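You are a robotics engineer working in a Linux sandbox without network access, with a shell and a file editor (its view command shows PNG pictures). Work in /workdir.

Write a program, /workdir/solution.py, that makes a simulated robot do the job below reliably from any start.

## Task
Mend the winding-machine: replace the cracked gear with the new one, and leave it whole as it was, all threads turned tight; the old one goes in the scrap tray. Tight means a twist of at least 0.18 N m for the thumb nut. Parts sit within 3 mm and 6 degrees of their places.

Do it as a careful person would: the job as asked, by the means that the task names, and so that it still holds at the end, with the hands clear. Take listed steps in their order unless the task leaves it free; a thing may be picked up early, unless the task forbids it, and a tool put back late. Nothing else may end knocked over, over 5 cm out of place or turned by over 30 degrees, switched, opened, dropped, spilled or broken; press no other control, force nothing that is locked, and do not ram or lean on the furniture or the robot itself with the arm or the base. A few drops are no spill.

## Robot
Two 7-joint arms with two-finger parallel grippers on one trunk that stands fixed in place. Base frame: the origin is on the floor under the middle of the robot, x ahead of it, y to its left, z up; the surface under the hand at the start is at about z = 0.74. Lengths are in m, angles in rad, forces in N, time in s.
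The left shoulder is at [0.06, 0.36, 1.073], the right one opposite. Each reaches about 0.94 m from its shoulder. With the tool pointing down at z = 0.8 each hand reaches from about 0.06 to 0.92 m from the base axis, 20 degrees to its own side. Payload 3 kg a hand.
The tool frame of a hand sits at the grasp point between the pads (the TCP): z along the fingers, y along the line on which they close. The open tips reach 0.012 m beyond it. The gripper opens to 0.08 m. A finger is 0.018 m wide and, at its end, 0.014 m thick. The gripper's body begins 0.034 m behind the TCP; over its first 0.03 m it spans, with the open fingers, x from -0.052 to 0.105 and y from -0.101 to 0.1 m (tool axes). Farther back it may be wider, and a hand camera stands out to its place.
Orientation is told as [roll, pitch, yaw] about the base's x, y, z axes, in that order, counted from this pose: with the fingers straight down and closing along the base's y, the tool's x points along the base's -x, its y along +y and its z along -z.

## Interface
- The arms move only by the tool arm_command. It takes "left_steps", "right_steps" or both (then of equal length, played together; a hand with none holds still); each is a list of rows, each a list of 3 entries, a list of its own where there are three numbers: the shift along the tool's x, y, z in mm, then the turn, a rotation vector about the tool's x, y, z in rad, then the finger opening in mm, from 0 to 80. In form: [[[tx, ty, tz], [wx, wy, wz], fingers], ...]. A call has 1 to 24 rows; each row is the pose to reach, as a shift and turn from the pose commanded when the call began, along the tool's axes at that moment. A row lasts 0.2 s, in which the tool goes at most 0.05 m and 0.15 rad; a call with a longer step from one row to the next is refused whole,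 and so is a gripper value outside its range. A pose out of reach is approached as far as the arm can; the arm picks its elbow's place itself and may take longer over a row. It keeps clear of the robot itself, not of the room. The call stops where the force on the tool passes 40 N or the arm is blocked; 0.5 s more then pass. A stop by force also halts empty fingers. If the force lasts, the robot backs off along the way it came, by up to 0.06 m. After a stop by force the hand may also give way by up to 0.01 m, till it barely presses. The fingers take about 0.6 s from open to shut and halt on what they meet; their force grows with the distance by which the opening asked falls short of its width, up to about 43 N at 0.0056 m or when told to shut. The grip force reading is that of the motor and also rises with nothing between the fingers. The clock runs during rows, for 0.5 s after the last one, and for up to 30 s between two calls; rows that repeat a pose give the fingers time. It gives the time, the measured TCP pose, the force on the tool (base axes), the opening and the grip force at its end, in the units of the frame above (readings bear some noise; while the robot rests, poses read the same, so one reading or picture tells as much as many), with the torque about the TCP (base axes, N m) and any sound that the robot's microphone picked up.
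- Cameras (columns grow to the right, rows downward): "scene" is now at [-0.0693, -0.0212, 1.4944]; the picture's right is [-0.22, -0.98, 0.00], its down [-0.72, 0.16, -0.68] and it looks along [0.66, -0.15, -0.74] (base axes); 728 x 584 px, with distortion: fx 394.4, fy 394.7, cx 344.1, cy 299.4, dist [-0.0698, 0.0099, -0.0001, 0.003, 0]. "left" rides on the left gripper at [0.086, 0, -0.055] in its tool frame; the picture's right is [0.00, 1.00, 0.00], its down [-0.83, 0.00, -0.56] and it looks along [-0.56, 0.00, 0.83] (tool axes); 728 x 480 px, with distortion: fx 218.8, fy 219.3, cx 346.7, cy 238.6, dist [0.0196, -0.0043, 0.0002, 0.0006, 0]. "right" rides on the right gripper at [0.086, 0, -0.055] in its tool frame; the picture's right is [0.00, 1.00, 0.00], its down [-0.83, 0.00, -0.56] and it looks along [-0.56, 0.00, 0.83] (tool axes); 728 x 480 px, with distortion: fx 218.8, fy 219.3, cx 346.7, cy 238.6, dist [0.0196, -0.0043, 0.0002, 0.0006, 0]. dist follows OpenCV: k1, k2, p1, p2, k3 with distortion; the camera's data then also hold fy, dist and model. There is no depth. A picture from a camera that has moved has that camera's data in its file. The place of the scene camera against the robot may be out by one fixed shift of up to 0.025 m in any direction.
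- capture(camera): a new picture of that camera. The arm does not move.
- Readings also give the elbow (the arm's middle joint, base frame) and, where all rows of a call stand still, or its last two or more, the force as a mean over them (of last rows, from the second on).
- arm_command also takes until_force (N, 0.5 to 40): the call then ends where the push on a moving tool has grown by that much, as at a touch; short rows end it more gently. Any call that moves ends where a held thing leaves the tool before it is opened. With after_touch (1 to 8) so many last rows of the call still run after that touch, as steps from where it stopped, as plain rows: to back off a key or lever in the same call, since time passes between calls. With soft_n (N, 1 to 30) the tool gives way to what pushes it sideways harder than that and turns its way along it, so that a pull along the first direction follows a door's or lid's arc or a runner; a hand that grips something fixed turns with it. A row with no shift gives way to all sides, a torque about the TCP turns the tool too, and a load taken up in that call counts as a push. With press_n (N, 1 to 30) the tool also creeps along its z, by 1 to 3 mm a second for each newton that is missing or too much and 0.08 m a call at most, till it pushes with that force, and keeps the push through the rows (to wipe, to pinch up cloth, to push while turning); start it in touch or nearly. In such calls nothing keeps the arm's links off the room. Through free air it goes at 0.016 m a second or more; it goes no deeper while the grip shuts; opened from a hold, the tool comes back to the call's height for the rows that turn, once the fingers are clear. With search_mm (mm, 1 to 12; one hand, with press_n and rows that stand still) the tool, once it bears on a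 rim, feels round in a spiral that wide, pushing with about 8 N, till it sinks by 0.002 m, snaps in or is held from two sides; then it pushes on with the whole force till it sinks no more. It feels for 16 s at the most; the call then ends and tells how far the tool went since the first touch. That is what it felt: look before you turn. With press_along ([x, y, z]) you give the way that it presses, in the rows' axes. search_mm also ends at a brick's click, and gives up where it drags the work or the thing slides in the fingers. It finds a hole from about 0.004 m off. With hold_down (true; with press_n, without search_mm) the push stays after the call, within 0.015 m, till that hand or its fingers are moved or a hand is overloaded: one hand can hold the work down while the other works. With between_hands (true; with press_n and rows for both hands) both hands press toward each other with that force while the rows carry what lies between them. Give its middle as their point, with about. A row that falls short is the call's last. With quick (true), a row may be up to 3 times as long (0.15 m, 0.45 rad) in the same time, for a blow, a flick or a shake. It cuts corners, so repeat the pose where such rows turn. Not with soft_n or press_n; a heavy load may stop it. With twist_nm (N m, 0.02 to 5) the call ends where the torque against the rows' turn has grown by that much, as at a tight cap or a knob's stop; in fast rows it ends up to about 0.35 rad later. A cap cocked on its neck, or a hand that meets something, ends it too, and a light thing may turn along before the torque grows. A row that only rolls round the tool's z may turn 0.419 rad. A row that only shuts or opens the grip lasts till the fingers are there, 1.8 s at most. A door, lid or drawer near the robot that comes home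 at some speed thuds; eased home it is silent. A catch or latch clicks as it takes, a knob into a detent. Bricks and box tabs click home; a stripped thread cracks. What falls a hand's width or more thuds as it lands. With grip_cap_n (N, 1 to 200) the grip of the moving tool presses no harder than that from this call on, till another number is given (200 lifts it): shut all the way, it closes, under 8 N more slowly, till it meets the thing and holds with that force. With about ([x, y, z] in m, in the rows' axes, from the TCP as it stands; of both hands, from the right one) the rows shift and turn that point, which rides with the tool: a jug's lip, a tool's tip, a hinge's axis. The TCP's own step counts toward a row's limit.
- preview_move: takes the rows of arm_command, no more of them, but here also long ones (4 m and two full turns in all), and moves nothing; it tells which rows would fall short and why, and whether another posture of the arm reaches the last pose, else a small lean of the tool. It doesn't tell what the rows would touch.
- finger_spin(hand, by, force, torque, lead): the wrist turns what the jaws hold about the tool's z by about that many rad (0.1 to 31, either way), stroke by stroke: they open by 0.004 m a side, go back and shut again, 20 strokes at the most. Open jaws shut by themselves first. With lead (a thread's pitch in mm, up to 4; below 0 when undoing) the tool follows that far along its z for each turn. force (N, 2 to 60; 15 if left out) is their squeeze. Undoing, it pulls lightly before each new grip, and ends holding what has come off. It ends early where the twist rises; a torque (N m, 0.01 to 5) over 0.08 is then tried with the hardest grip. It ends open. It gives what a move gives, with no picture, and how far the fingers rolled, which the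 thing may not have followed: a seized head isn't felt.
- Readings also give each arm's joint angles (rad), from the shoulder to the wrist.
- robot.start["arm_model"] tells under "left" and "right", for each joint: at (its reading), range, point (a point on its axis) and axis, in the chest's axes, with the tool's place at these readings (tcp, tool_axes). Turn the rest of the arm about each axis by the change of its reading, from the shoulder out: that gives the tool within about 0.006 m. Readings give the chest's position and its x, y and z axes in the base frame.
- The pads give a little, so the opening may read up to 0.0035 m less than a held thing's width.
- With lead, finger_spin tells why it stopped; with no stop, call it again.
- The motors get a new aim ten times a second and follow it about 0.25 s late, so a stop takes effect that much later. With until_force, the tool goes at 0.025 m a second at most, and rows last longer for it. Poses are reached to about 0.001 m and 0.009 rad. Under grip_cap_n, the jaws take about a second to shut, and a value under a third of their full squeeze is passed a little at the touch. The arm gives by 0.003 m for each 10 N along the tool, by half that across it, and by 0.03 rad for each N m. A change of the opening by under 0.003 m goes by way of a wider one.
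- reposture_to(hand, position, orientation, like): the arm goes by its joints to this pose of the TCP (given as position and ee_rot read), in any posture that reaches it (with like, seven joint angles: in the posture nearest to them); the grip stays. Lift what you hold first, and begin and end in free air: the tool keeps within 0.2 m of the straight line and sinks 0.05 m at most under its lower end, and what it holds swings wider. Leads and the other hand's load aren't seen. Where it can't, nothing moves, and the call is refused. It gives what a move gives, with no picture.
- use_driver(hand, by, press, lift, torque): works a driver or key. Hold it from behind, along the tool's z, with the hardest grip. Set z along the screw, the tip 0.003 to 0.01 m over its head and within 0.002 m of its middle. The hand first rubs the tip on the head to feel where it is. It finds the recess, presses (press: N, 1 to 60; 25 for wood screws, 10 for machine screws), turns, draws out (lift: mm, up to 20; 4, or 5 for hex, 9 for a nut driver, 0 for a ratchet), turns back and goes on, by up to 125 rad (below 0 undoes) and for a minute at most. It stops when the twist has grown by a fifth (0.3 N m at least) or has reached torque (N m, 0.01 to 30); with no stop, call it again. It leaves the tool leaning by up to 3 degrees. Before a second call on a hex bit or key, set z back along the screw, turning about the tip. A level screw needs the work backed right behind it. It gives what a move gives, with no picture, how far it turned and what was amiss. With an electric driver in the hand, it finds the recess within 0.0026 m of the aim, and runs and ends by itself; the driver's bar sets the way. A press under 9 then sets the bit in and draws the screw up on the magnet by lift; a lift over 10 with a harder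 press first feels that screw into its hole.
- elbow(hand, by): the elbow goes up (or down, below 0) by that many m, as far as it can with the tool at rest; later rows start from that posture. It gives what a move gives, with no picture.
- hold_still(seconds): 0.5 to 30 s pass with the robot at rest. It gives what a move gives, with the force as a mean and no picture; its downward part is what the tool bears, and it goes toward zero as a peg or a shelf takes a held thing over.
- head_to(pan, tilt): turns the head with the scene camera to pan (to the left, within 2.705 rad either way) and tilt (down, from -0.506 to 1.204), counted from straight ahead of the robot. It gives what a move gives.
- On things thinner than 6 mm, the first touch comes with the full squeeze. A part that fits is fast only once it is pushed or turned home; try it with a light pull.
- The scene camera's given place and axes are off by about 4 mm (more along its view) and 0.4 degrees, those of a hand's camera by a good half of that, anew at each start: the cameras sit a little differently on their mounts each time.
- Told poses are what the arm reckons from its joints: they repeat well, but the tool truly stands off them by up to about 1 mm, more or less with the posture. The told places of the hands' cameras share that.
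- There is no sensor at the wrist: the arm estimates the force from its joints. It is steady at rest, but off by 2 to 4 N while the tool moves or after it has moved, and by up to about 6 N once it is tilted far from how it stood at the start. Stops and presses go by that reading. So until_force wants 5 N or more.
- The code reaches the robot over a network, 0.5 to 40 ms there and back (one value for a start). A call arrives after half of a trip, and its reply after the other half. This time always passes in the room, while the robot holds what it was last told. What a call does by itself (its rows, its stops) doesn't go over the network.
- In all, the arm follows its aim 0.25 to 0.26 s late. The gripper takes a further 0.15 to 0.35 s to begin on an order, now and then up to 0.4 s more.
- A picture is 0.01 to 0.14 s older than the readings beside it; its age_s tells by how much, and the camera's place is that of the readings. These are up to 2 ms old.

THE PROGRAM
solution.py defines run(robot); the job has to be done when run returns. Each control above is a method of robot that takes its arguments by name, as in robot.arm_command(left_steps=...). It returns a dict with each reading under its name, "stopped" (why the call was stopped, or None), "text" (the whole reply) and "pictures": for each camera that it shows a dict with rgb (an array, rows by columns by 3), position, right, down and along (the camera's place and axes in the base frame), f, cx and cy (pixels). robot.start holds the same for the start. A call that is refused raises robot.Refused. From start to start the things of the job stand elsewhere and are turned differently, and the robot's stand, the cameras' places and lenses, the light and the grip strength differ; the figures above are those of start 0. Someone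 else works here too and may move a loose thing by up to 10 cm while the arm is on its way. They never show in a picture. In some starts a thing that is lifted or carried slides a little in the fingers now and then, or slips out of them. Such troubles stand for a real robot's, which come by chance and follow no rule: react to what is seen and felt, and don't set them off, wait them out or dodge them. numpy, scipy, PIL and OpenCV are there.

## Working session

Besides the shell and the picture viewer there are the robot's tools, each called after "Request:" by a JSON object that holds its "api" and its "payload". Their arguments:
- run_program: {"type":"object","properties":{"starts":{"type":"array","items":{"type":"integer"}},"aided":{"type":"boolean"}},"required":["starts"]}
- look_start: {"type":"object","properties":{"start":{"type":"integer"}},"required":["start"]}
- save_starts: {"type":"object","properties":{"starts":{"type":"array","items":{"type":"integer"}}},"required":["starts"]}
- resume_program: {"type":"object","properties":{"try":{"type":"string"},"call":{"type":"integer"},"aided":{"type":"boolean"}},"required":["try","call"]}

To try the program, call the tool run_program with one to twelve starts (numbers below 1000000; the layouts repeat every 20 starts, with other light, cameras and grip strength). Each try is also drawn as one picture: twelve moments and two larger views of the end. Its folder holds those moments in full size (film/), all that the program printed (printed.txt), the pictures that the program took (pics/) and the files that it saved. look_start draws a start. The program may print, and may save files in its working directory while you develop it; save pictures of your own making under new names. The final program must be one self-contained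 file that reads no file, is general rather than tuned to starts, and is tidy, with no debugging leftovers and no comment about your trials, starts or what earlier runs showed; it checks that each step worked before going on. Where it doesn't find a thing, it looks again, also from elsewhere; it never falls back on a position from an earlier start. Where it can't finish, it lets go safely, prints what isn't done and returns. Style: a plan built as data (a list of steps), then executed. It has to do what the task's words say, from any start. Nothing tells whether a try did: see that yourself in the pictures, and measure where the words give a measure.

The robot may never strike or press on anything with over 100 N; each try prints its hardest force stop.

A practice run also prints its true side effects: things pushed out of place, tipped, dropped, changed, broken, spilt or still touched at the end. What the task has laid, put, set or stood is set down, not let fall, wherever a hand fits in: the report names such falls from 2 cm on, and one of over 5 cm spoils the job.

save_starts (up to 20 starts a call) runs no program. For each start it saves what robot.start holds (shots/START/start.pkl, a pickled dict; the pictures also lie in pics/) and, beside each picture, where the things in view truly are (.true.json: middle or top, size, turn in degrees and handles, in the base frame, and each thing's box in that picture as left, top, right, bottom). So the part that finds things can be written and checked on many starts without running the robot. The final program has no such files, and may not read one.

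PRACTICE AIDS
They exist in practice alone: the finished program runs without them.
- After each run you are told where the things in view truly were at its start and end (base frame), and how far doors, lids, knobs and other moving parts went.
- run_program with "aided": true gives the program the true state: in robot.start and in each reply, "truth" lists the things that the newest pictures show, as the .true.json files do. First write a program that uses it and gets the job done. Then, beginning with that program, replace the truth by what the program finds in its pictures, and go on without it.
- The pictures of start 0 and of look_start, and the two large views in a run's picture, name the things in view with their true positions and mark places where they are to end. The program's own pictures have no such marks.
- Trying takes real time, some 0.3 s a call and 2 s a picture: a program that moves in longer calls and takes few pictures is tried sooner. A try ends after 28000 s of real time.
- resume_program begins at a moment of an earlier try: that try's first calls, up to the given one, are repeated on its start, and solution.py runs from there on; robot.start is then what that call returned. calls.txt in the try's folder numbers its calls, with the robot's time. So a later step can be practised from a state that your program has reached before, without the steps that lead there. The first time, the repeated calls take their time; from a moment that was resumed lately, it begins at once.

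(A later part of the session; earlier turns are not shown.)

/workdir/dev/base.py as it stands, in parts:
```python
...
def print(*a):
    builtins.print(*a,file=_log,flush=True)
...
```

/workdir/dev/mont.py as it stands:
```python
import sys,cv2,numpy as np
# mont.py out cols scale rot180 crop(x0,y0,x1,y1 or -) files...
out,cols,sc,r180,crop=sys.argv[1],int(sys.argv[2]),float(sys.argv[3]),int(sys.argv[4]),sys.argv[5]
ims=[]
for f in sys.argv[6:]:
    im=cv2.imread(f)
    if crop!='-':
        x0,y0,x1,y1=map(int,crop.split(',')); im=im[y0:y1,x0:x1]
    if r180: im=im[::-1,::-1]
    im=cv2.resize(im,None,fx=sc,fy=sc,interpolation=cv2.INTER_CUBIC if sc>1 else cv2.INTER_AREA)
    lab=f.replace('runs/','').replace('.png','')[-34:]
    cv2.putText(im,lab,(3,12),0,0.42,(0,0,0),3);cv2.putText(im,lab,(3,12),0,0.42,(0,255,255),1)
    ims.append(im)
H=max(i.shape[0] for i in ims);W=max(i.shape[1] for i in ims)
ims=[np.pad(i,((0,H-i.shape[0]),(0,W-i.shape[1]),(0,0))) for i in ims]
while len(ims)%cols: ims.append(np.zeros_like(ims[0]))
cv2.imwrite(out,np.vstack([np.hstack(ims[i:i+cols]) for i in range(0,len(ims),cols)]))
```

Request:
{"api": "run_program", "payload": {"starts": [2,4,5,7,8,10,16,19], "aided": true}}

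```text
start 2: the program ran to its end; ended at 291 s after 190 calls; force stops 0; side effects: none; picture: runs/009_start2/film.png
truly, at the start (base frame, m): pinion middle [0.585, -0.193, 0.786], turned -75.0 degrees; gear middle [0.557, -0.431, 0.768], turned -152.0 degrees; gear bridge middle [0.585, -0.15, 0.787], turned -90.0 degrees; crank middle [0.571, -0.112, 0.813], turned 150.0 degrees; winding cone middle [0.585, -0.193, 0.834], turned -75.0 degrees; axle cap middle [0.585, -0.12, 0.811], turned -90.0 degrees; thumb nut middle [0.585, -0.05, 0.799], turned -90.0 degrees; thumb nut middle [0.585, -0.25, 0.799], turned -90.0 degrees; cracked gear middle [0.588, -0.12, 0.786], turned -90.0 degrees; scrap tray top [0.61, 0.185, 0.755], turned -90.0 degrees; scrap tray middle [0.61, 0.185, 0.761], turned -90.0 degrees; winder base middle [0.585, -0.15, 0.782], turned -90.0 degrees; project board middle [0.545, -0.15, 0.745], turned -90.0 degrees; winder leaflet middle [0.865, -0.087, 0.873], turned -101.0 degrees
truly, at the end (base frame, m): pinion middle [0.584, -0.192, 0.786], turned -75.0 degrees; gear middle [0.584, -0.119, 0.786], turned -149.0 degrees; gear bridge middle [0.585, -0.149, 0.787], turned -90.0 degrees; crank middle [0.471, -0.251, 0.771], turned 151.0 degrees; winding cone middle [0.444, 0.07, 0.792], turned -75.0 degrees; axle cap middle [0.476, -0.068, 0.757], turned -60.0 degrees; thumb nut middle [0.481, -0.129, 0.759], turned 66.0 degrees; thumb nut middle [0.481, -0.19, 0.759], turned 49.0 degrees; cracked gear middle [0.614, 0.186, 0.772], turned -90.0 degrees; scrap tray top [0.61, 0.185, 0.755], turned -90.0 degrees; winder base middle [0.584, -0.149, 0.782], turned -90.0 degrees; project board middle [0.545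, -0.15, 0.745], turned -90.0 degrees; winder leaflet middle [0.865, -0.087, 0.873], turned -101.0 degrees; scrap tray middle [0.61, 0.185, 0.761], turned -90.0 degrees

start 4: the program ran to its end; ended at 287 s after 190 calls; force stops 0; side effects: none; picture: runs/009_start4/film.png
truly, at the start (base frame, m): pinion middle [0.485, -0.193, 0.786], turned -75.0 degrees; gear middle [0.441, -0.372, 0.768], turned -19.0 degrees; gear bridge middle [0.485, -0.15, 0.787], turned -90.0 degrees; crank middle [0.471, -0.112, 0.813], turned 150.0 degrees; winding cone middle [0.485, -0.193, 0.834], turned -75.0 degrees; axle cap middle [0.485, -0.12, 0.811], turned -90.0 degrees; thumb nut middle [0.485, -0.05, 0.799], turned -90.0 degrees; thumb nut middle [0.485, -0.25, 0.799], turned -90.0 degrees; cracked gear middle [0.488, -0.12, 0.786], turned -90.0 degrees; scrap tray top [0.51, 0.185, 0.755], turned -90.0 degrees; scrap tray middle [0.51, 0.185, 0.761], turned -90.0 degrees; winder base middle [0.485, -0.15, 0.782], turned -90.0 degrees; project board middle [0.445, -0.15, 0.745], turned -90.0 degrees; winder leaflet middle [0.779, -0.142, 0.873], turned -86.0 degrees
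truly, at the end (base frame, m): pinion middle [0.484, -0.192, 0.786], turned -74.0 degrees; gear middle [0.484, -0.12, 0.786], turned -29.0 degrees; gear bridge middle [0.483, -0.15, 0.787], turned -90.0 degrees; crank middle [0.371, -0.251, 0.771], turned 150.0 degrees; winding cone middle [0.344, 0.071, 0.792], turned -75.0 degrees; axle cap middle [0.375, -0.069, 0.757], turned -60.0 degrees; thumb nut middle [0.38, -0.129, 0.759], turned 51.0 degrees; thumb nut middle [0.381, -0.19, 0.759], turned 63.0 degrees; cracked gear middle [0.513, 0.185, 0.772], turned -90.0 degrees; scrap tray top [0.51, 0.185, 0.755], turned -90.0 degrees; winder base middle [0.484, -0.15, 0.782], turned -90.0 degrees; project board middle [0.445, -0.15, 0.745], turned -90.0 degrees; winder leaflet middle [0.779, -0.142, 0.873], turned -86.0 degrees; scrap tray middle [0.51, 0.185, 0.761], turned -90.0 degrees

start 5: the program ran to its end; ended at 294 s after 190 calls; force stops 0; side effects: none; picture: runs/009_start5/film.png
truly, at the start (base frame, m): pinion middle [0.535, -0.243, 0.786], turned -75.0 degrees; gear middle [0.589, -0.434, 0.768], turned -61.0 degrees; gear bridge middle [0.535, -0.2, 0.787], turned -90.0 degrees; crank middle [0.521, -0.162, 0.813], turned 150.0 degrees; winding cone middle [0.535, -0.243, 0.834], turned -75.0 degrees; axle cap middle [0.535, -0.17, 0.811], turned -90.0 degrees; thumb nut middle [0.535, -0.1, 0.799], turned -90.0 degrees; thumb nut middle [0.535, -0.3, 0.799], turned -90.0 degrees; cracked gear middle [0.538, -0.17, 0.786], turned -90.0 degrees; scrap tray top [0.56, 0.135, 0.755], turned -90.0 degrees; scrap tray middle [0.56, 0.135, 0.761], turned -90.0 degrees; winder base middle [0.535, -0.2, 0.782], turned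 -90.0 degrees; project board middle [0.495, -0.2, 0.745], turned -90.0 degrees; winder leaflet middle [0.819, -0.22, 0.873], turned -81.0 degrees
truly, at the end (base frame, m): pinion middle [0.534, -0.243, 0.786], turned -75.0 degrees; gear middle [0.533, -0.17, 0.786], turned -90.0 degrees; gear bridge middle [0.533, -0.2, 0.787], turned -90.0 degrees; crank middle [0.42, -0.301, 0.771], turned 151.0 degrees; winding cone middle [0.394, 0.021, 0.792], turned -75.0 degrees; axle cap middle [0.426, -0.121, 0.757], turned -61.0 degrees; thumb nut middle [0.429, -0.18, 0.759], turned 53.0 degrees; thumb nut middle [0.43, -0.241, 0.759], turned 63.0 degrees; cracked gear middle [0.563, 0.135, 0.772], turned -89.0 degrees; scrap tray top [0.56, 0.135, 0.755], turned -90.0 degrees; winder base middle [0.534, -0.2, 0.782], turned -90.0 degrees; project board middle [0.495, -0.2, 0.745], turned -90.0 degrees; winder leaflet middle [0.819, -0.22, 0.873], turned -81.0 degrees; scrap tray middle [0.56, 0.135, 0.761], turned -90.0 degrees

start 7: the program ran to its end; ended at 308 s after 190 calls; force stops 0; side effects: none; picture: runs/009_start7/film.png
truly, at the start (base frame, m): pinion middle [0.685, -0.193, 0.786], turned -75.0 degrees; gear middle [0.771, -0.483, 0.768], turned -104.0 degrees; gear bridge middle [0.685, -0.15, 0.787], turned -90.0 degrees; crank middle [0.671, -0.112, 0.813], turned 150.0 degrees; winding cone middle [0.685, -0.193, 0.834], turned -75.0 degrees; axle cap middle [0.685, -0.12, 0.811], turned -90.0 degrees; thumb nut middle [0.685, -0.05, 0.799], turned -90.0 degrees; thumb nut middle [0.685, -0.25, 0.799], turned -90.0 degrees; cracked gear middle [0.688, -0.12, 0.786], turned -90.0 degrees; scrap tray top [0.71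, 0.185, 0.755], turned -90.0 degrees; scrap tray middle [0.71, 0.185, 0.761], turned -90.0 degrees; project board middle [0.645, -0.15, 0.745], turned -90.0 degrees; winder base middle [0.685, -0.15, 0.782], turned -90.0 degrees
truly, at the end (base frame, m): pinion middle [0.685, -0.193, 0.786], turned -80.0 degrees; gear middle [0.685, -0.12, 0.786], turned -89.0 degrees; gear bridge middle [0.51, -0.15, 0.755], turned -90.0 degrees; crank middle [0.57, -0.251, 0.771], turned 151.0 degrees; winding cone middle [0.546, 0.07, 0.792], turned -75.0 degrees; axle cap middle [0.575, -0.071, 0.757], turned -61.0 degrees; thumb nut middle [0.579, -0.131, 0.759], turned 106.0 degrees; thumb nut middle [0.58, -0.191, 0.759], turned 80.0 degrees; cracked gear middle [0.713, 0.184, 0.772], turned -90.0 degrees; scrap tray top [0.71, 0.185, 0.755], turned -90.0 degrees; winder base middle [0.685, -0.15, 0.782], turned -90.0 degrees; project board middle [0.645, -0.15, 0.745], turned -90.0 degrees; winder leaflet middle [0.939, -0.05, 0.873], turned -93.0 degrees; scrap tray middle [0.71, 0.185, 0.761], turned -90.0 degrees

start 8: the program ran to its end; ended at 293 s after 190 calls; force stops 1, the hardest at 40 N; side effects: none; picture: runs/009_start8/film.png
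truly, at the start (base frame, m): pinion middle [0.635, -0.243, 0.786], turned -75.0 degrees; gear middle [0.688, -0.467, 0.768], turned -79.0 degrees; gear bridge middle [0.635, -0.2, 0.787], turned -90.0 degrees; crank middle [0.621, -0.162, 0.813], turned 150.0 degrees; winding cone middle [0.635, -0.243, 0.834], turned -75.0 degrees; axle cap middle [0.635, -0.17, 0.811], turned -90.0 degrees; thumb nut middle [0.635, -0.1, 0.799], turned -90.0 degrees; thumb nut middle [0.635, -0.3, 0.799], turned -90.0 degrees; cracked gear middle [0.638, -0.17, 0.786], turned -90.0 degrees; scrap tray top [0.66, 0.135, 0.755], turned -90.0 degrees; scrap tray middle [0.66, 0.135, 0.761], turned -90.0 degrees; project board middle [0.595, -0.2, 0.745], turned -90.0 degrees; winder base middle [0.635, -0.2, 0.782], turned -90.0 degrees
truly, at the end (base frame, m): pinion middle [0.634, -0.243, 0.786], turned -74.0 degrees; gear middle [0.672, -0.405, 0.768], turned -80.0 degrees; gear bridge middle [0.633, -0.202, 0.787], turned -89.0 degrees; crank middle [0.521, -0.302, 0.771], turned 150.0 degrees; winding cone middle [0.495, 0.02, 0.792], turned -75.0 degrees; axle cap middle [0.524, -0.12, 0.757], turned -61.0 degrees; thumb nut middle [0.53, -0.181, 0.759], turned 76.0 degrees; thumb nut middle [0.529, -0.24, 0.759], turned 65.0 degrees; cracked gear middle [0.663, 0.135, 0.772], turned -90.0 degrees; scrap tray top [0.66, 0.135, 0.755], turned -90.0 degrees; winder base middle [0.633, -0.201, 0.782], turned -90.0 degrees; project board middle [0.595, -0.2, 0.745], turned -90.0 degrees; winder leaflet middle [0.917, -0.23, 0.873], turned -99.0 degrees; scrap tray middle [0.66, 0.135, 0.761], turned -90.0 degrees

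start 10: the program ran to its end; ended at 295 s after 190 calls; force stops 0; side effects: none; picture: runs/009_start10/film.png
truly, at the start (base frame, m): pinion middle [0.485, -0.143, 0.786], turned -75.0 degrees; gear middle [0.472, -0.368, 0.768], turned -81.0 degrees; gear bridge middle [0.485, -0.1, 0.787], turned -90.0 degrees; crank middle [0.471, -0.062, 0.813], turned 150.0 degrees; winding cone middle [0.485, -0.143, 0.834], turned -75.0 degrees; axle cap middle [0.485, -0.07, 0.811], turned -90.0 degrees; thumb nut middle [0.485, 0.0, 0.799], turned -90.0 degrees; thumb nut middle [0.485, -0.2, 0.799], turned -90.0 degrees; cracked gear middle [0.488, -0.07, 0.786], turned -90.0 degrees; scrap tray top [0.51, 0.235, 0.755], turned -90.0 degrees; scrap tray middle [0.51, 0.235, 0.761], turned -90.0 degrees; winder leaflet middle [0.767, -0.176, 0.873], turned -94.0 degrees; winder base middle [0.485, -0.1, 0.782], turned -90.0 degrees; project board middle [0.445, -0.1, 0.745], turned -90.0 degrees
truly, at the end (base frame, m): pinion middle [0.485, -0.143, 0.786], turned -75.0 degrees; gear middle [0.484, -0.07, 0.786], turned -90.0 degrees; gear bridge middle [0.484, -0.099, 0.787], turned -90.0 degrees; crank middle [0.371, -0.201, 0.771], turned 151.0 degrees; winding cone middle [0.345, 0.12, 0.792], turned -78.0 degrees; axle cap middle [0.375, -0.02, 0.757], turned -61.0 degrees; thumb nut middle [0.38, -0.08, 0.759], turned 43.0 degrees; thumb nut middle [0.379, -0.141, 0.759], turned 78.0 degrees; cracked gear middle [0.513, 0.235, 0.772], turned -90.0 degrees; scrap tray top [0.51, 0.235, 0.755], turned -90.0 degrees; winder base middle [0.484, -0.1, 0.782], turned -90.0 degrees; project board middle [0.445, -0.1, 0.745], turned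 -90.0 degrees; winder leaflet middle [0.767, -0.176, 0.873], turned -94.0 degrees; scrap tray middle [0.51, 0.235, 0.761], turned -90.0 degrees

start 16: the program ran to its end; ended at 295 s after 190 calls; force stops 0; side effects: none; picture: runs/009_start16/film.png
truly, at the start (base frame, m): pinion middle [0.585, -0.293, 0.786], turned -75.0 degrees; gear middle [0.541, -0.554, 0.768], turned -155.0 degrees; gear bridge middle [0.585, -0.25, 0.787], turned -90.0 degrees; crank middle [0.571, -0.212, 0.813], turned 150.0 degrees; winding cone middle [0.585, -0.293, 0.834], turned -75.0 degrees; axle cap middle [0.585, -0.22, 0.811], turned -90.0 degrees; thumb nut middle [0.585, -0.15, 0.799], turned -90.0 degrees; thumb nut middle [0.585, -0.35, 0.799], turned -90.0 degrees; cracked gear middle [0.588, -0.22, 0.786], turned -90.0 degrees; scrap tray top [0.61, 0.085, 0.755], turned -90.0 degrees; scrap tray middle [0.61, 0.085, 0.761], turned -90.0 degrees; winder leaflet middle [0.826, -0.187, 0.873], turned -91.0 degrees; project board middle [0.545, -0.25, 0.745], turned -90.0 degrees; winder base middle [0.585, -0.25, 0.782], turned -90.0 degrees
truly, at the end (base frame, m): pinion middle [0.583, -0.292, 0.786], turned -73.0 degrees; gear middle [0.582, -0.219, 0.786], turned -152.0 degrees; gear bridge middle [0.584, -0.248, 0.787], turned -90.0 degrees; crank middle [0.47, -0.352, 0.771], turned 150.0 degrees; winding cone middle [0.445, -0.031, 0.792], turned -75.0 degrees; axle cap middle [0.476, -0.169, 0.757], turned -61.0 degrees; thumb nut middle [0.478, -0.23, 0.759], turned 61.0 degrees; thumb nut middle [0.479, -0.29, 0.759], turned 63.0 degrees; cracked gear middle [0.613, 0.085, 0.772], turned -90.0 degrees; scrap tray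 top [0.61, 0.085, 0.755], turned -90.0 degrees; winder base middle [0.583, -0.249, 0.782], turned -90.0 degrees; project board middle [0.545, -0.25, 0.745], turned -90.0 degrees; winder leaflet middle [0.826, -0.187, 0.873], turned -91.0 degrees; scrap tray middle [0.61, 0.085, 0.761], turned -90.0 degrees

start 19: the program ran to its end; ended at 293 s after 190 calls; force stops 0; side effects: none; picture: runs/009_start19/film.png
truly, at the start (base frame, m): pinion middle [0.635, -0.193, 0.786], turned -75.0 degrees; gear middle [0.596, -0.387, 0.768], turned -112.0 degrees; gear bridge middle [0.635, -0.15, 0.787], turned -90.0 degrees; crank middle [0.621, -0.112, 0.813], turned 150.0 degrees; winding cone middle [0.635, -0.193, 0.834], turned -75.0 degrees; axle cap middle [0.635, -0.12, 0.811], turned -90.0 degrees; thumb nut middle [0.635, -0.05, 0.799], turned -90.0 degrees; thumb nut middle [0.635, -0.25, 0.799], turned -90.0 degrees; cracked gear middle [0.638, -0.12, 0.786], turned -90.0 degrees; scrap tray top [0.66, 0.185, 0.755], turned -90.0 degrees; scrap tray middle [0.66, 0.185, 0.761], turned -90.0 degrees; winder base middle [0.635, -0.15, 0.782], turned -90.0 degrees; project board middle [0.595, -0.15, 0.745], turned -90.0 degrees
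truly, at the end (base frame, m): pinion middle [0.635, -0.192, 0.786], turned -75.0 degrees; gear middle [0.635, -0.12, 0.786], turned -90.0 degrees; gear bridge middle [0.635, -0.151, 0.787], turned -90.0 degrees; crank middle [0.52, -0.252, 0.771], turned 150.0 degrees; winding cone middle [0.495, 0.071, 0.792], turned -75.0 degrees; axle cap middle [0.525, -0.071, 0.757], turned -60.0 degrees; thumb nut middle [0.529, -0.13, 0.759], turned 81.0 degrees; thumb nut middle [0.53, -0.191, 0.759], turned 64.0 degrees; cracked gear middle [0.662, 0.186, 0.772], turned -91.0 degrees; scrap tray top [0.66, 0.185, 0.755], turned -90.0 degrees; winder base middle [0.635, -0.15, 0.782], turned -90.0 degrees; project board middle [0.595, -0.15, 0.745], turned -90.0 degrees; winder leaflet middle [0.922, -0.133, 0.873], turned -77.0 degrees; scrap tray middle [0.66, 0.185, 0.761], turned -90.0 degrees
```

```bash
cd /workdir && grep -H -E "^(t0|took)" runs/009*/log.txt | cut -c1-50 | paste - -
```

```text
runs/009_start10/log.txt:t0 1798036092.1077156	runs/009_start10/log.txt:took 582.481258392334
runs/009_start16/log.txt:t0 1798036054.1212332	runs/009_start16/log.txt:took 627.5074434280396
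runs/009_start19/log.txt:t0 1798036054.001084	runs/009_start19/log.txt:took 621.3208858966827
runs/009_start2/log.txt:t0 1798036092.848635	runs/009_start2/log.txt:took 579.7364571094513
runs/009_start4/log.txt:t0 1798036091.803245	runs/009_start4/log.txt:took 568.7421209812164
runs/009_start5/log.txt:t0 1798036051.756599	runs/009_start5/log.txt:took 626.5638229846954
runs/009_start7/log.txt:t0 1798036051.1464875	runs/009_start7/log.txt:took 648.455150604248
runs/009_start8/log.txt:t0 1798036092.6421616	runs/009_start8/log.txt:took 593.3405799865723
```

```bash
cd /workdir && cat > dev/events.py <<'EOF'
import sys,json,numpy as np
from scipy.spatial.transform import Rotation as Rot
R0=np.diag([-1.,1.,-1.])
np.set_printoptions(precision=1,suppress=True,linewidth=200)
PARTS=('gear','cracked gear','gear bridge','crank','winding cone','axle cap','thumb nut','scrap tray','pinion','winder base')
for run in sys.argv[1:]:
    print('==',run); prev=None; held={'left':None,'right':None}; last={}
    for line in open(run+'/trace.jsonl'):
        o=json.loads(line)
        if 'time_s' not in o or 'truth' not in o: continue
        T=[t for t in o['truth'] if t['name'] in PARTS and 'centre' in t]; inhand=[]
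        for h in ('left','right'):
            p=np.array(o[h+'_position']); R=Rot.from_euler('xyz',o[h+'_ee_rot']).as_matrix()@R0
            if o[h+'_grip_force']>10 and T:
                t=min([t for t in T if t['name'] not in('winder base','scrap tray')] or T,key=lambda t:np.linalg.norm(np.array(t['centre'])-p+[0,0,0.01]))
                if held[h]: t=min([x for x in T if x['name']==held[h][0]] or [t],key=lambda t:np.linalg.norm(np.array(t['centre'])-p))
                rel=R.T@(np.array(t['centre'])-p)*1000; ry=t['yaw']-np.degrees(o[h+'_ee_rot'][2]); inhand.append(t['name'])
                cur=(t['name'],rel,ry,t['tilt'],o[h+'_gripper_width'])
                if held[h] and (np.linalg.norm(rel-held[h][1])>2.2 or abs((ry-held[h][2]+180)%360-180)>4 or abs(t['tilt']-held[h][3])>2) and not(t['name']=='thumb nut' and np.linalg.norm(rel-held[h][1])<2.2 and t['tilt']<3) and held[h][4]>0.002:
                    print('  inhand',o['time_s'],h,t['name'],held[h][1],'->',rel,'dyaw %.0f'%((ry-held[h][2]+180)%360-180),'tilt',held[h][3],t['tilt'],'w',cur[4],'z',p[2],(o['stopped'] or '')[:120],o.get('heard'))
                held[h]=cur
            else:
                if held[h]: inhand.append(held[h][0])
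                held[h]=None
        for t in T:
            n=t['name']
            if n=='thumb nut': continue
            if n in last and n not in inhand and np.linalg.norm(np.array(t['centre'])-last[n][0])>0.008:
                print('  moved',last[n][1],'-',o['time_s'],n,last[n][0],t['centre'],t['yaw'],t['tilt'],'hand',o['right_position'])
            last[n]=(t['centre'],o['time_s'])
        if o.get('heard') and o['heard'] not in('pop','snap'): print('  heard',o['time_s'],o['heard'])
EOF
python3 dev/events.py runs/009*; grep -A3 -E "^(gear|bridge) grip" runs/009_start7/log.txt | tail -9 | cut -c1-250; grep -h "cone grip" runs/009*/log.txt | sed 's/.* w /w /' | tr '\n' ' '
```

```text
== runs/009_start10
  inhand 47.2 right cracked gear [-2.1  0.6 18.2] -> [-3.1  1.2 53.3] dyaw 0 tilt 0 0 w 0.0276 z 0.8393  None
  moved 45.8 - 47.2 crank [0.471, -0.062, 0.813] [0.47, -0.062, 0.847] 151.0 3 hand [0.4849, -0.0696, 0.8393]
  inhand 48.5 right cracked gear [-3.1  1.2 53.3] -> [-20.9 171.8  52.5] dyaw 0 tilt 0 0 w 0.0276 z 0.8386  None
  moved 47.2 - 48.5 crank [0.47, -0.062, 0.847] [0.371, -0.201, 0.846] 151.0 3 hand [0.3857, -0.2095, 0.8386]
  inhand 49.5 right cracked gear [-20.9 171.8  52.5] -> [-20.8 171.3 -14.5] dyaw 0 tilt 0 0 w 0.0276 z 0.771  None
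  moved 48.5 - 49.5 crank [0.371, -0.201, 0.846] [0.371, -0.201, 0.778] 151.0 3 hand [0.3858, -0.209, 0.771]
  inhand 51.3 right cracked gear [-20.8 171.3 -14.5] -> [-20.6 171.6 -22.3] dyaw 0 tilt 0 0 w 0.0276 z 0.7634 stopped in row 6 (right hand): the force on the tool changed by as much as was asked; the commanded pose now lies on the None
== runs/009_start16
  inhand 46.0 right cracked gear [-2.5  2.2 19.7] -> [-2.4  2.  53.8] dyaw 1 tilt 0 0 w 0.0275 z 0.8398  None
  moved 44.6 - 46.0 crank [0.571, -0.213, 0.813] [0.571, -0.213, 0.847] 150.0 3 hand [0.5851, -0.2205, 0.8398]
  inhand 47.3 right cracked gear [-2.4  2.  53.8] -> [-20.  173.5  53.9] dyaw 0 tilt 0 0 w 0.0275 z 0.8399  None
  moved 46.0 - 47.3 crank [0.571, -0.213, 0.847] [0.47, -0.352, 0.847] 150.0 3 hand [0.4842, -0.3604, 0.8399]
  inhand 48.2 right cracked gear [-20.  173.5  53.9] -> [-19.8 173.2 -15.5] dyaw -0 tilt 0 0 w 0.0275 z 0.7708  None
  moved 47.3 - 48.2 crank [0.47, -0.352, 0.847] [0.471, -0.352, 0.778] 150.0 3 hand [0.4847, -0.3605, 0.7708]
  inhand 50.0 right cracked gear [-19.8 173.2 -15.5] -> [-19.3 173.4 -22.5] dyaw 0 tilt 0 0 w 0.0275 z 0.7639 stopped in row 6 (right hand): the force on the tool changed by as much as was asked; the commanded pose now lies on the None
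== runs/009_start19
  inhand 42.9 right cracked gear [-2.5  1.8 18.8] -> [-2.9  2.1 54.2] dyaw 0 tilt 0 0 w 0.0276 z 0.8402  None
  moved 41.5 - 42.9 crank [0.621, -0.112, 0.813] [0.62, -0.112, 0.847] 150.0 3 hand [0.6343, -0.1207, 0.8402]
  inhand 44.2 right cracked gear [-2.9  2.1 54.2] -> [-20.1 172.6  53.7] dyaw -0 tilt 0 0 w 0.0276 z 0.839  None
  moved 42.9 - 44.2 crank [0.62, -0.112, 0.847] [0.52, -0.252, 0.846] 150.0 3 hand [0.5345, -0.2598, 0.839]
  inhand 45.1 right cracked gear [-20.1 172.6  53.7] -> [-19.6 172.8 -15.3] dyaw 0 tilt 0 0 w 0.0276 z 0.77  None
  moved 44.2 - 45.1 crank [0.52, -0.252, 0.846] [0.521, -0.252, 0.777] 150.0 3 hand [0.5349, -0.26, 0.77]
  inhand 46.8 right cracked gear [-19.6 172.8 -15.3] -> [-19.4 173.  -21.4] dyaw 0 tilt 0 0 w 0.0276 z 0.7641 stopped in row 6 (right hand): the force on the tool changed by as much as was asked; the commanded pose now lies on the None
  inhand 278.5 right gear bridge [-0.6 -0.2  9.8] -> [-0.7 -0.2 15.3] dyaw 0 tilt 0 0 w 0.0354 z 0.8493  None
== runs/009_start2
  inhand 43.1 right cracked gear [-2.8  1.8 19.9] -> [-3.1  2.  53.2] dyaw 0 tilt 0 0 w 0.0276 z 0.8392  None
  moved 41.7 - 43.1 crank [0.571, -0.112, 0.813] [0.571, -0.112, 0.846] 151.0 3 hand [0.5844, -0.1204, 0.8392]
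  inhand 44.4 right cracked gear [-3.1  2.  53.2] -> [-20.3 172.7  54.5] dyaw 0 tilt 0 0 w 0.0276 z 0.84  None
  moved 43.1 - 44.4 crank [0.571, -0.112, 0.846] [0.471, -0.252, 0.847] 151.0 3 hand [0.4843, -0.2598, 0.84]
  inhand 45.3 right cracked gear [-20.3 172.7  54.5] -> [-20.4 172.7 -13.9] dyaw 0 tilt 0 0 w 0.0276 z 0.7716  None
  moved 44.4 - 45.3 crank [0.471, -0.252, 0.847] [0.471, -0.251, 0.778] 151.0 3 hand [0.4842, -0.2595, 0.7716]
  inhand 47.0 right cracked gear [-20.4 172.7 -13.9] -> [-19.8 172.7 -21.4] dyaw 0 tilt 0 0 w 0.0276 z 0.7642 stopped in row 6 (right hand): the force on the tool changed by as much as was asked; the commanded pose now lies on the None
== runs/009_start4
  inhand 42.9 right cracked gear [-2.3  1.7 19.8] -> [-1.7  1.2 54.3] dyaw 0 tilt 0 0 w 0.0275 z 0.8403  None
  moved 41.5 - 42.9 crank [0.471, -0.112, 0.813] [0.472, -0.111, 0.847] 150.0 2 hand [0.4861, -0.1202, 0.8403]
  inhand 44.2 right cracked gear [-1.7  1.2 54.3] -> [-19.8 172.7  54. ] dyaw 0 tilt 0 0 w 0.0275 z 0.84  None
  moved 42.9 - 44.2 crank [0.472, -0.111, 0.847] [0.371, -0.251, 0.847] 150.0 2 hand [0.3851, -0.2601, 0.84]
  inhand 45.1 right cracked gear [-19.8 172.7  54. ] -> [-19.6 172.6 -15.2] dyaw 0 tilt 0 0 w 0.0275 z 0.7708  None
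  moved 44.2 - 45.1 crank [0.371, -0.251, 0.847] [0.372, -0.251, 0.778] 150.0 2 hand [0.3852, -0.26, 0.7708]
  inhand 46.9 right cracked gear [-19.6 172.6 -15.2] -> [-19.8 172.3 -22.3] dyaw -0 tilt 0 0 w 0.0275 z 0.7638 stopped in row 6 (right hand): the force on the tool changed by as much as was asked; the commanded pose now lies on the None
== runs/009_start5
  inhand 44.3 right cracked gear [-2.6  1.2 19. ] -> [-2.7  1.3 53.9] dyaw 0 tilt 0 0 w 0.0276 z 0.8399  None
  moved 42.9 - 44.3 crank [0.521, -0.162, 0.814] [0.521, -0.162, 0.848] 151.0 3 hand [0.535, -0.17, 0.8399]
  inhand 45.6 right cracked gear [-2.7  1.3 53.9] -> [-19.6 173.   54.1] dyaw -0 tilt 0 0 w 0.0276 z 0.8398  None
  moved 44.3 - 45.6 crank [0.521, -0.162, 0.848] [0.42, -0.303, 0.847] 151.0 3 hand [0.4347, -0.3103, 0.8398]
  inhand 46.5 right cracked gear [-19.6 173.   54.1] -> [-20.1 172.2 -14.5] dyaw 0 tilt 0 0 w 0.0276 z 0.771  None
  moved 45.6 - 46.5 crank [0.42, -0.303, 0.847] [0.42, -0.301, 0.779] 151.0 3 hand [0.4347, -0.3092, 0.771]
  inhand 48.2 right cracked gear [-20.1 172.2 -14.5] -> [-20.  172.3 -22.4] dyaw 0 tilt 0 0 w 0.0276 z 0.7633 stopped in row 6 (right hand): the force on the tool changed by as much as was asked; the commanded pose now lies on the None
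  moved 46.5 - 48.2 crank [0.42, -0.301, 0.779] [0.42, -0.301, 0.771] 151.0 3 hand [0.4348, -0.3093, 0.7633]
== runs/009_start7
  inhand 45.9 right cracked gear [-1.7  1.  18.8] -> [-1.9  0.6 54.2] dyaw 0 tilt 0 0 w 0.0275 z 0.8402  None
  moved 44.5 - 45.9 crank [0.67, -0.112, 0.813] [0.67, -0.112, 0.847] 150.0 3 hand [0.685, -0.1194, 0.8402]
  inhand 48.0 right cracked gear [-1.9  0.6 54.2] -> [-18.8 171.5  53.8] dyaw -0 tilt 0 0 w 0.0275 z 0.8401  None
  moved 45.9 - 48.0 crank [0.67, -0.112, 0.847] [0.571, -0.252, 0.847] 150.0 3 hand [0.5856, -0.2595, 0.8401]
  inhand 49.7 right cracked gear [-18.8 171.5  53.8] -> [-19.8 172.3 -14.5] dyaw 0 tilt 0 0 w 0.0275 z 0.7714  None
  moved 48.0 - 49.7 crank [0.571, -0.252, 0.847] [0.57, -0.252, 0.778] 150.0 3 hand [0.5845, -0.2599, 0.7714]
  inhand 51.5 right cracked gear [-19.8 172.3 -14.5] -> [-19.8 171.4 -22.4] dyaw 0 tilt 0 0 w 0.0275 z 0.7639 stopped in row 6 (right hand): the force on the tool changed by as much as was asked; the commanded pose now lies on the None
  inhand 281.2 right gear bridge [0.  0.3 9.7] -> [ 0.1 -0.4 94.7] dyaw 0 tilt 0 0 w 0.0 z 0.8497 stopped in row 5 (right hand): the held thing left the tool; the commanded pose is now the measured one None
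== runs/009_start8
  inhand 42.8 right cracked gear [-2.1  1.5 20.5] -> [-2.3  1.7 54.3] dyaw 0 tilt 0 0 w 0.0274 z 0.8403  None
  moved 41.5 - 42.8 crank [0.621, -0.162, 0.813] [0.62, -0.162, 0.847] 150.0 3 hand [0.6351, -0.1702, 0.8403]
  inhand 44.1 right cracked gear [-2.3  1.7 54.3] -> [-20.6 173.4  53.9] dyaw 0 tilt 0 0 w 0.0274 z 0.8398  None
  moved 42.8 - 44.1 crank [0.62, -0.162, 0.847] [0.52, -0.303, 0.846] 150.0 3 hand [0.5345, -0.3107, 0.8398]
  inhand 45.1 right cracked gear [-20.6 173.4  53.9] -> [-19.8 172.4 -15.2] dyaw 0 tilt 0 0 w 0.0274 z 0.7707  None
  moved 44.1 - 45.1 crank [0.52, -0.303, 0.846] [0.521, -0.302, 0.777] 150.0 3 hand [0.5359, -0.3103, 0.7707]
  inhand 46.7 right cracked gear [-19.8 172.4 -15.2] -> [-19.7 172.4 -21.9] dyaw 0 tilt 0 0 w 0.0274 z 0.7644 stopped in row 6 (right hand): the force on the tool changed by as much as was asked; the commanded pose now lies on the None
  moved 239.9 - 241.5 gear [0.688, -0.467, 0.768] [0.683, -0.45, 0.769] -79.0 0 hand [0.738, -0.4671, 0.816]
  moved 241.5 - 242.5 gear [0.683, -0.45, 0.769] [0.672, -0.405, 0.768] -80.0 0 hand [0.6833, -0.4495, 0.8498]
gear grip t 259.1 [ 0.771  -0.4828  0.7877] yaw -0.243 f [1.5 1.3 0.3] tz 0.03 w 0.0137 []
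   T [('gear', [0.684, -0.121, 0.841], -90.0, 0, 0.823)]
gear search (0, 0) above home 0.3 t 270.8 [ 0.6847 -0.1204  0.8058] yaw 0.0 f [ 3.2  0.6 -1. ] tz 0.04 w 0.0137 ['the right tool went since the first touch: [-0.0006, -0.0001, 0.0]', 'stopped in row 4 (right hand): it sank and bears again, or i']
   T [('gear', [0.685, -0.121, 0.787], -90.0, 0, 0.769), ('r base', [0.685, -0.15, 0.782], -90.0, 0, 0.751)]
--
bridge grip t 279.1 [ 0.5093 -0.15    0.7647] yaw 1.569 f [ 0.7  0.3 -0.9] tz 0.01 w 0.0356 []
gear bridge search (0, 0) above home -5.9 t 302.8 [ 0.6812 -0.1444  0.7906] yaw 1.537 f [ 4.4 -0.7  6.2] tz -0.01 w 0.0 ['the right tool went since the first touch: [-0.0035, 0.0056, 0.0]']
   T [('bridge', [0.51, -0.15, 0.755], -90.0, 0, 0.751), ('r base', [0.685, -0.15, 0.782], -90.0, 0, 0.751)]
took 648.455150604248
w 0.0297 gf 37.5 [] w 0.0297 gf 35.7 [] w 0.0294 gf 41.5 [] w 0.0294 gf 39.9 [] w 0.0294 gf 38.8 [] w 0.0295 gf 36.6 [] w 0.0297 gf 37.5 [] w 0.0297 gf 36.5 [] 
```

```bash
cd /workdir
python3 dev/mont.py v/a.png 1 5 1 225,290,470,365 runs/009_start2/gear_far.png runs/009_start2/old_over80.png runs/009_start4/cal0.png; python3 dev/mont.py v/b.png 1 2.35 1 80,50,600,290 runs/009_start2/gear_hover.png; python3 -c "
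import cv2,numpy as np
a=cv2.imread('v/a.png');b=cv2.imread('v/b.png');w=min(a.shape[1],b.shape[1]);cv2.imwrite('v/c.png',np.vstack([a[:,:w],b[:,:w]]))"; python3 dev/mont.py v/d.png 4 0.5 0 - shots/{12,13,14,15,16,17,18,19}/pics/000_scene.png
```

```text
(no output)
```

View /workdir/v/c.png

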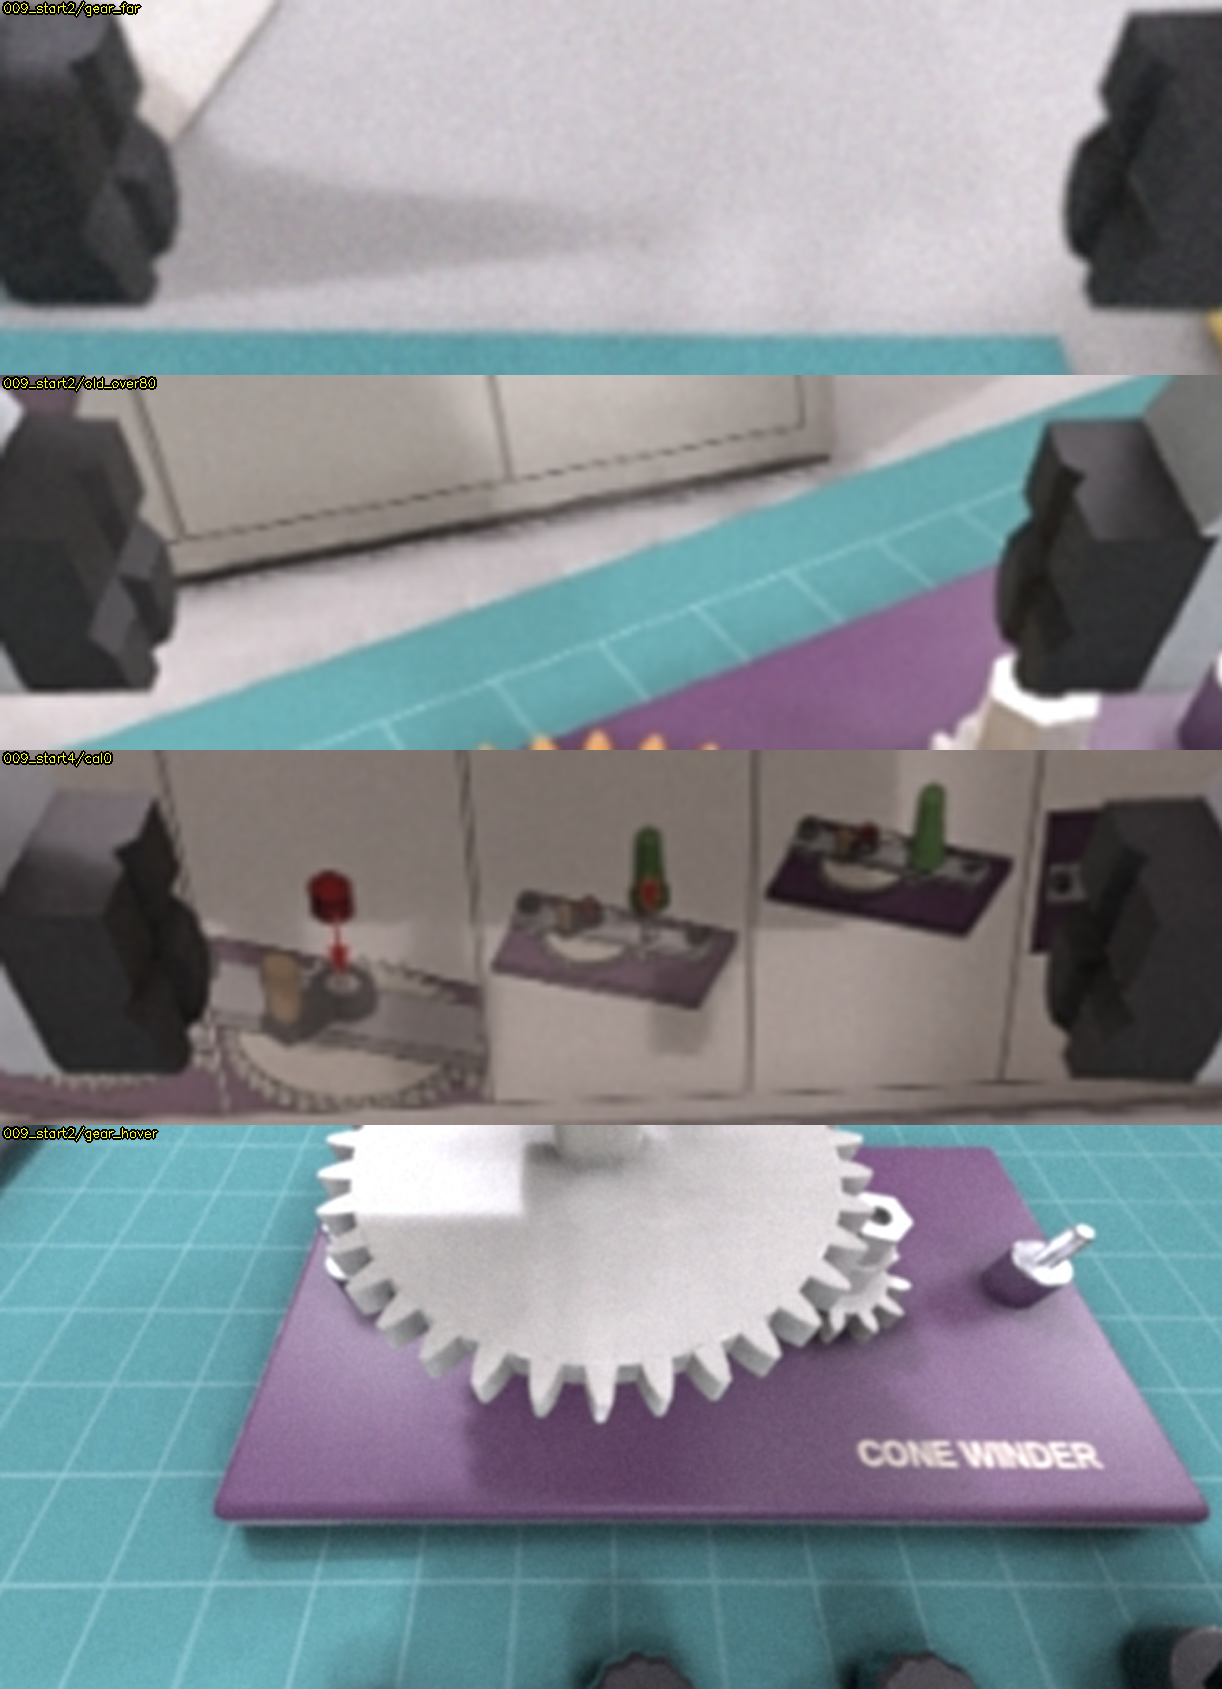

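View /workdir/v/d.png

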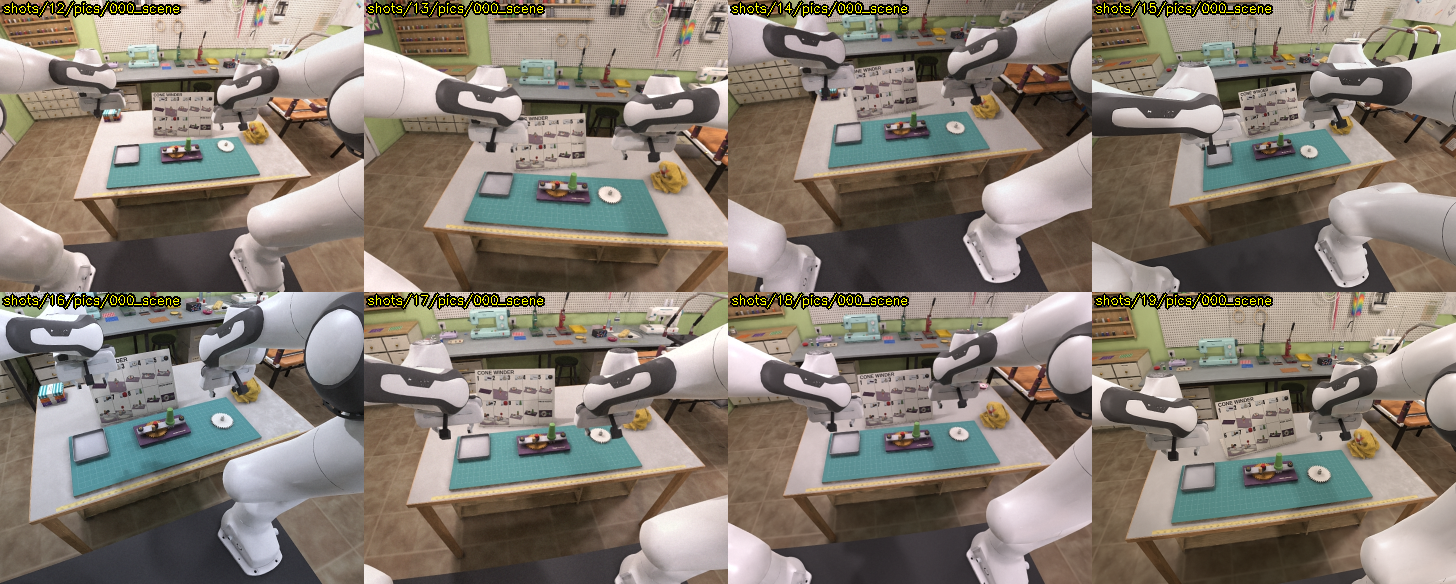

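```bash
cd /workdir && cat > dev/colours.py <<'EOF'
import pickle,glob,numpy as np,cv2
np.set_printoptions(precision=2,suppress=True,linewidth=200)
def proj(p,P):
    d=(np.atleast_2d(P)-p['position'])@np.array([p['right'],p['down'],p['along']]).T
    K=np.array([[p['f'],0,p['cx']],[0,p['fy'],p['cy']],[0,0,1]])
    return cv2.projectPoints(d,np.zeros(3),np.zeros(3),K,p['dist'])[0][:,0]
S={}
def add(run,f,name,thing,off,z):
    try: p=pickle.load(open(f'{run}/{f}.pkl','rb'))
    except: return
    for t in p['truth']:
        if t['name']==thing and 'centre' in t:
            P=np.array(t['centre'])+[off[0],off[1],0]; P[2]=t['foot_top_z'][0]+z
            u,v=np.round(proj(p,P)[0]).astype(int)
            if 2<u<725 and 2<v<400: S.setdefault(name,[]).append(np.median(p['rgb'][v-1:v+2,u-1:u+2].reshape(-1,3),0))
for run in sorted(glob.glob('runs/00[69]_*')):
    for f in ('cal0','cal3','cone_over'):
        add(run,f,'mat','winder base',(-0.09,0.01),0); add(run,f,'mat','winder base',(0.0,0.2),0)
        for o in ((-.045,.1),(.05,.11),(.05,-.11),(-.05,-.03)): add(run,f,'base','winder base',o,0.016)
        add(run,f,'cone','winding cone',(0,0),0.08);add(run,f,'cone','winding cone',(0,0),0.03)
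        add(run,f,'cap','axle cap',(0,0),0.013); add(run,f,'bridge','gear bridge',(0,0.07),0.008); add(run,f,'old','cracked gear',(-0.035,-0.015),0.008)
        add(run,f,'handle','crank',(-0.015,0.009),0.04); add(run,f,'tray','scrap tray',(0,0),0.004)
    for f in ('gear_far','gear_top'): add(run,f,'new','gear',(0,0.03),0.008); add(run,f,'new','gear',(-0.03,0),0.008)
    add(run,'cone_grip','cone','winding cone',(0,0),0.04); add(run,'cap_up','cap','axle cap',(0,0),0.006)
    add(run,'bridge_park','bridge','gear bridge',(0,-0.07),0.008);add(run,'bridge_hover','bridge','gear bridge',(0,-0.07),0.008)
    for f in ('nut1_park','nut0_over'): add(run,f,'nut','thumb nut',(-0.01,0),0.012)
    add(run,'crank_park','crank','crank',(0,0),0.008)
for k,v in S.items():
    v=np.array(v)+4.; f=np.c_[np.log(v[:,0]/v[:,1]),np.log(v[:,2]/v[:,1]),v.mean(1)]
    print(k.ljust(7),len(v),*[np.percentile(f[:,i],[0,5,50,95,100]) for i in range(3)])
M=[]
for s in range(20):
    d=pickle.load(open(f'shots/{s}/start.pkl','rb'))
    for c,p in d['pictures'].items():
        v=cv2.blur(p['rgb'],(3,3)).reshape(-1,3)+4.; a=np.log(v[:,0]/v[:,1]); b=np.log(v[:,2]/v[:,1]); m=(a<-0.3)&(abs(b)<0.25)
        M.append([np.median(a[m]),np.median(b[m]),np.median(v[m].mean(1))])
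print(np.percentile(M,[0,10,50,90,100],axis=0).T)
EOF
python3 dev/colours.py
```

```text
mat     66 [-0.55 -0.51 -0.43 -0.35 -0.31] [-0.06 -0.05  0.02  0.07  0.08] [ 92.33  96.5  129.5  164.42 186.  ]
base    132 [-0.28  0.11  0.3   0.4   0.43] [-0.44  0.1   0.28  0.38  0.44] [ 70.33  76.58 102.67 158.85 188.33]
cone    77 [-0.45 -0.39 -0.29 -0.2  -0.16] [-0.63 -0.61 -0.51 -0.36 -0.33] [ 48.67  53.2  101.67 160.47 216.67]
cap     44 [0.36 0.44 0.86 1.23 1.39] [-0.05 -0.02  0.07  0.14  0.18] [ 37.67  42.4  128.83 183.83 206.67]
bridge  52 [-0.04 -0.03  0.05  0.08  0.09] [-0.03 -0.02  0.04  0.09  0.09] [121.   139.1  184.67 253.3  259.  ]
old     33 [0.27 0.27 0.35 0.41 0.44] [-0.6  -0.59 -0.49 -0.4  -0.38] [ 59.33  73.27 111.   150.13 166.67]
handle  33 [0.11 0.17 0.25 0.28 0.3 ] [-0.36 -0.34 -0.25 -0.19 -0.17] [137.   138.47 167.33 210.13 219.  ]
tray    33 [-0.04 -0.04  0.04  0.07  0.07] [-0.03 -0.02  0.05  0.09  0.1 ] [131.33 135.47 158.67 207.13 215.  ]
new     44 [-0.05 -0.02  0.05  0.11  0.13] [-0.1  -0.09 -0.01  0.03  0.04] [106.   126.57 209.33 256.95 259.  ]
nut     33 [-0.47 -0.38  0.02  0.1   0.13] [-0.05 -0.02  0.06  0.11  0.2 ] [24.  27.2 47.  89.  95. ]
crank   11 [0.22 0.23 0.28 0.33 0.33] [-0.41 -0.4  -0.31 -0.22 -0.17] [ 76.    76.83 102.   137.5  138.33]
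[[ -0.53  -0.47  -0.42  -0.39  -0.36]
 [ -0.07  -0.04   0.01   0.05   0.07]
 [105.   114.97 129.67 146.57 169.67]]
```

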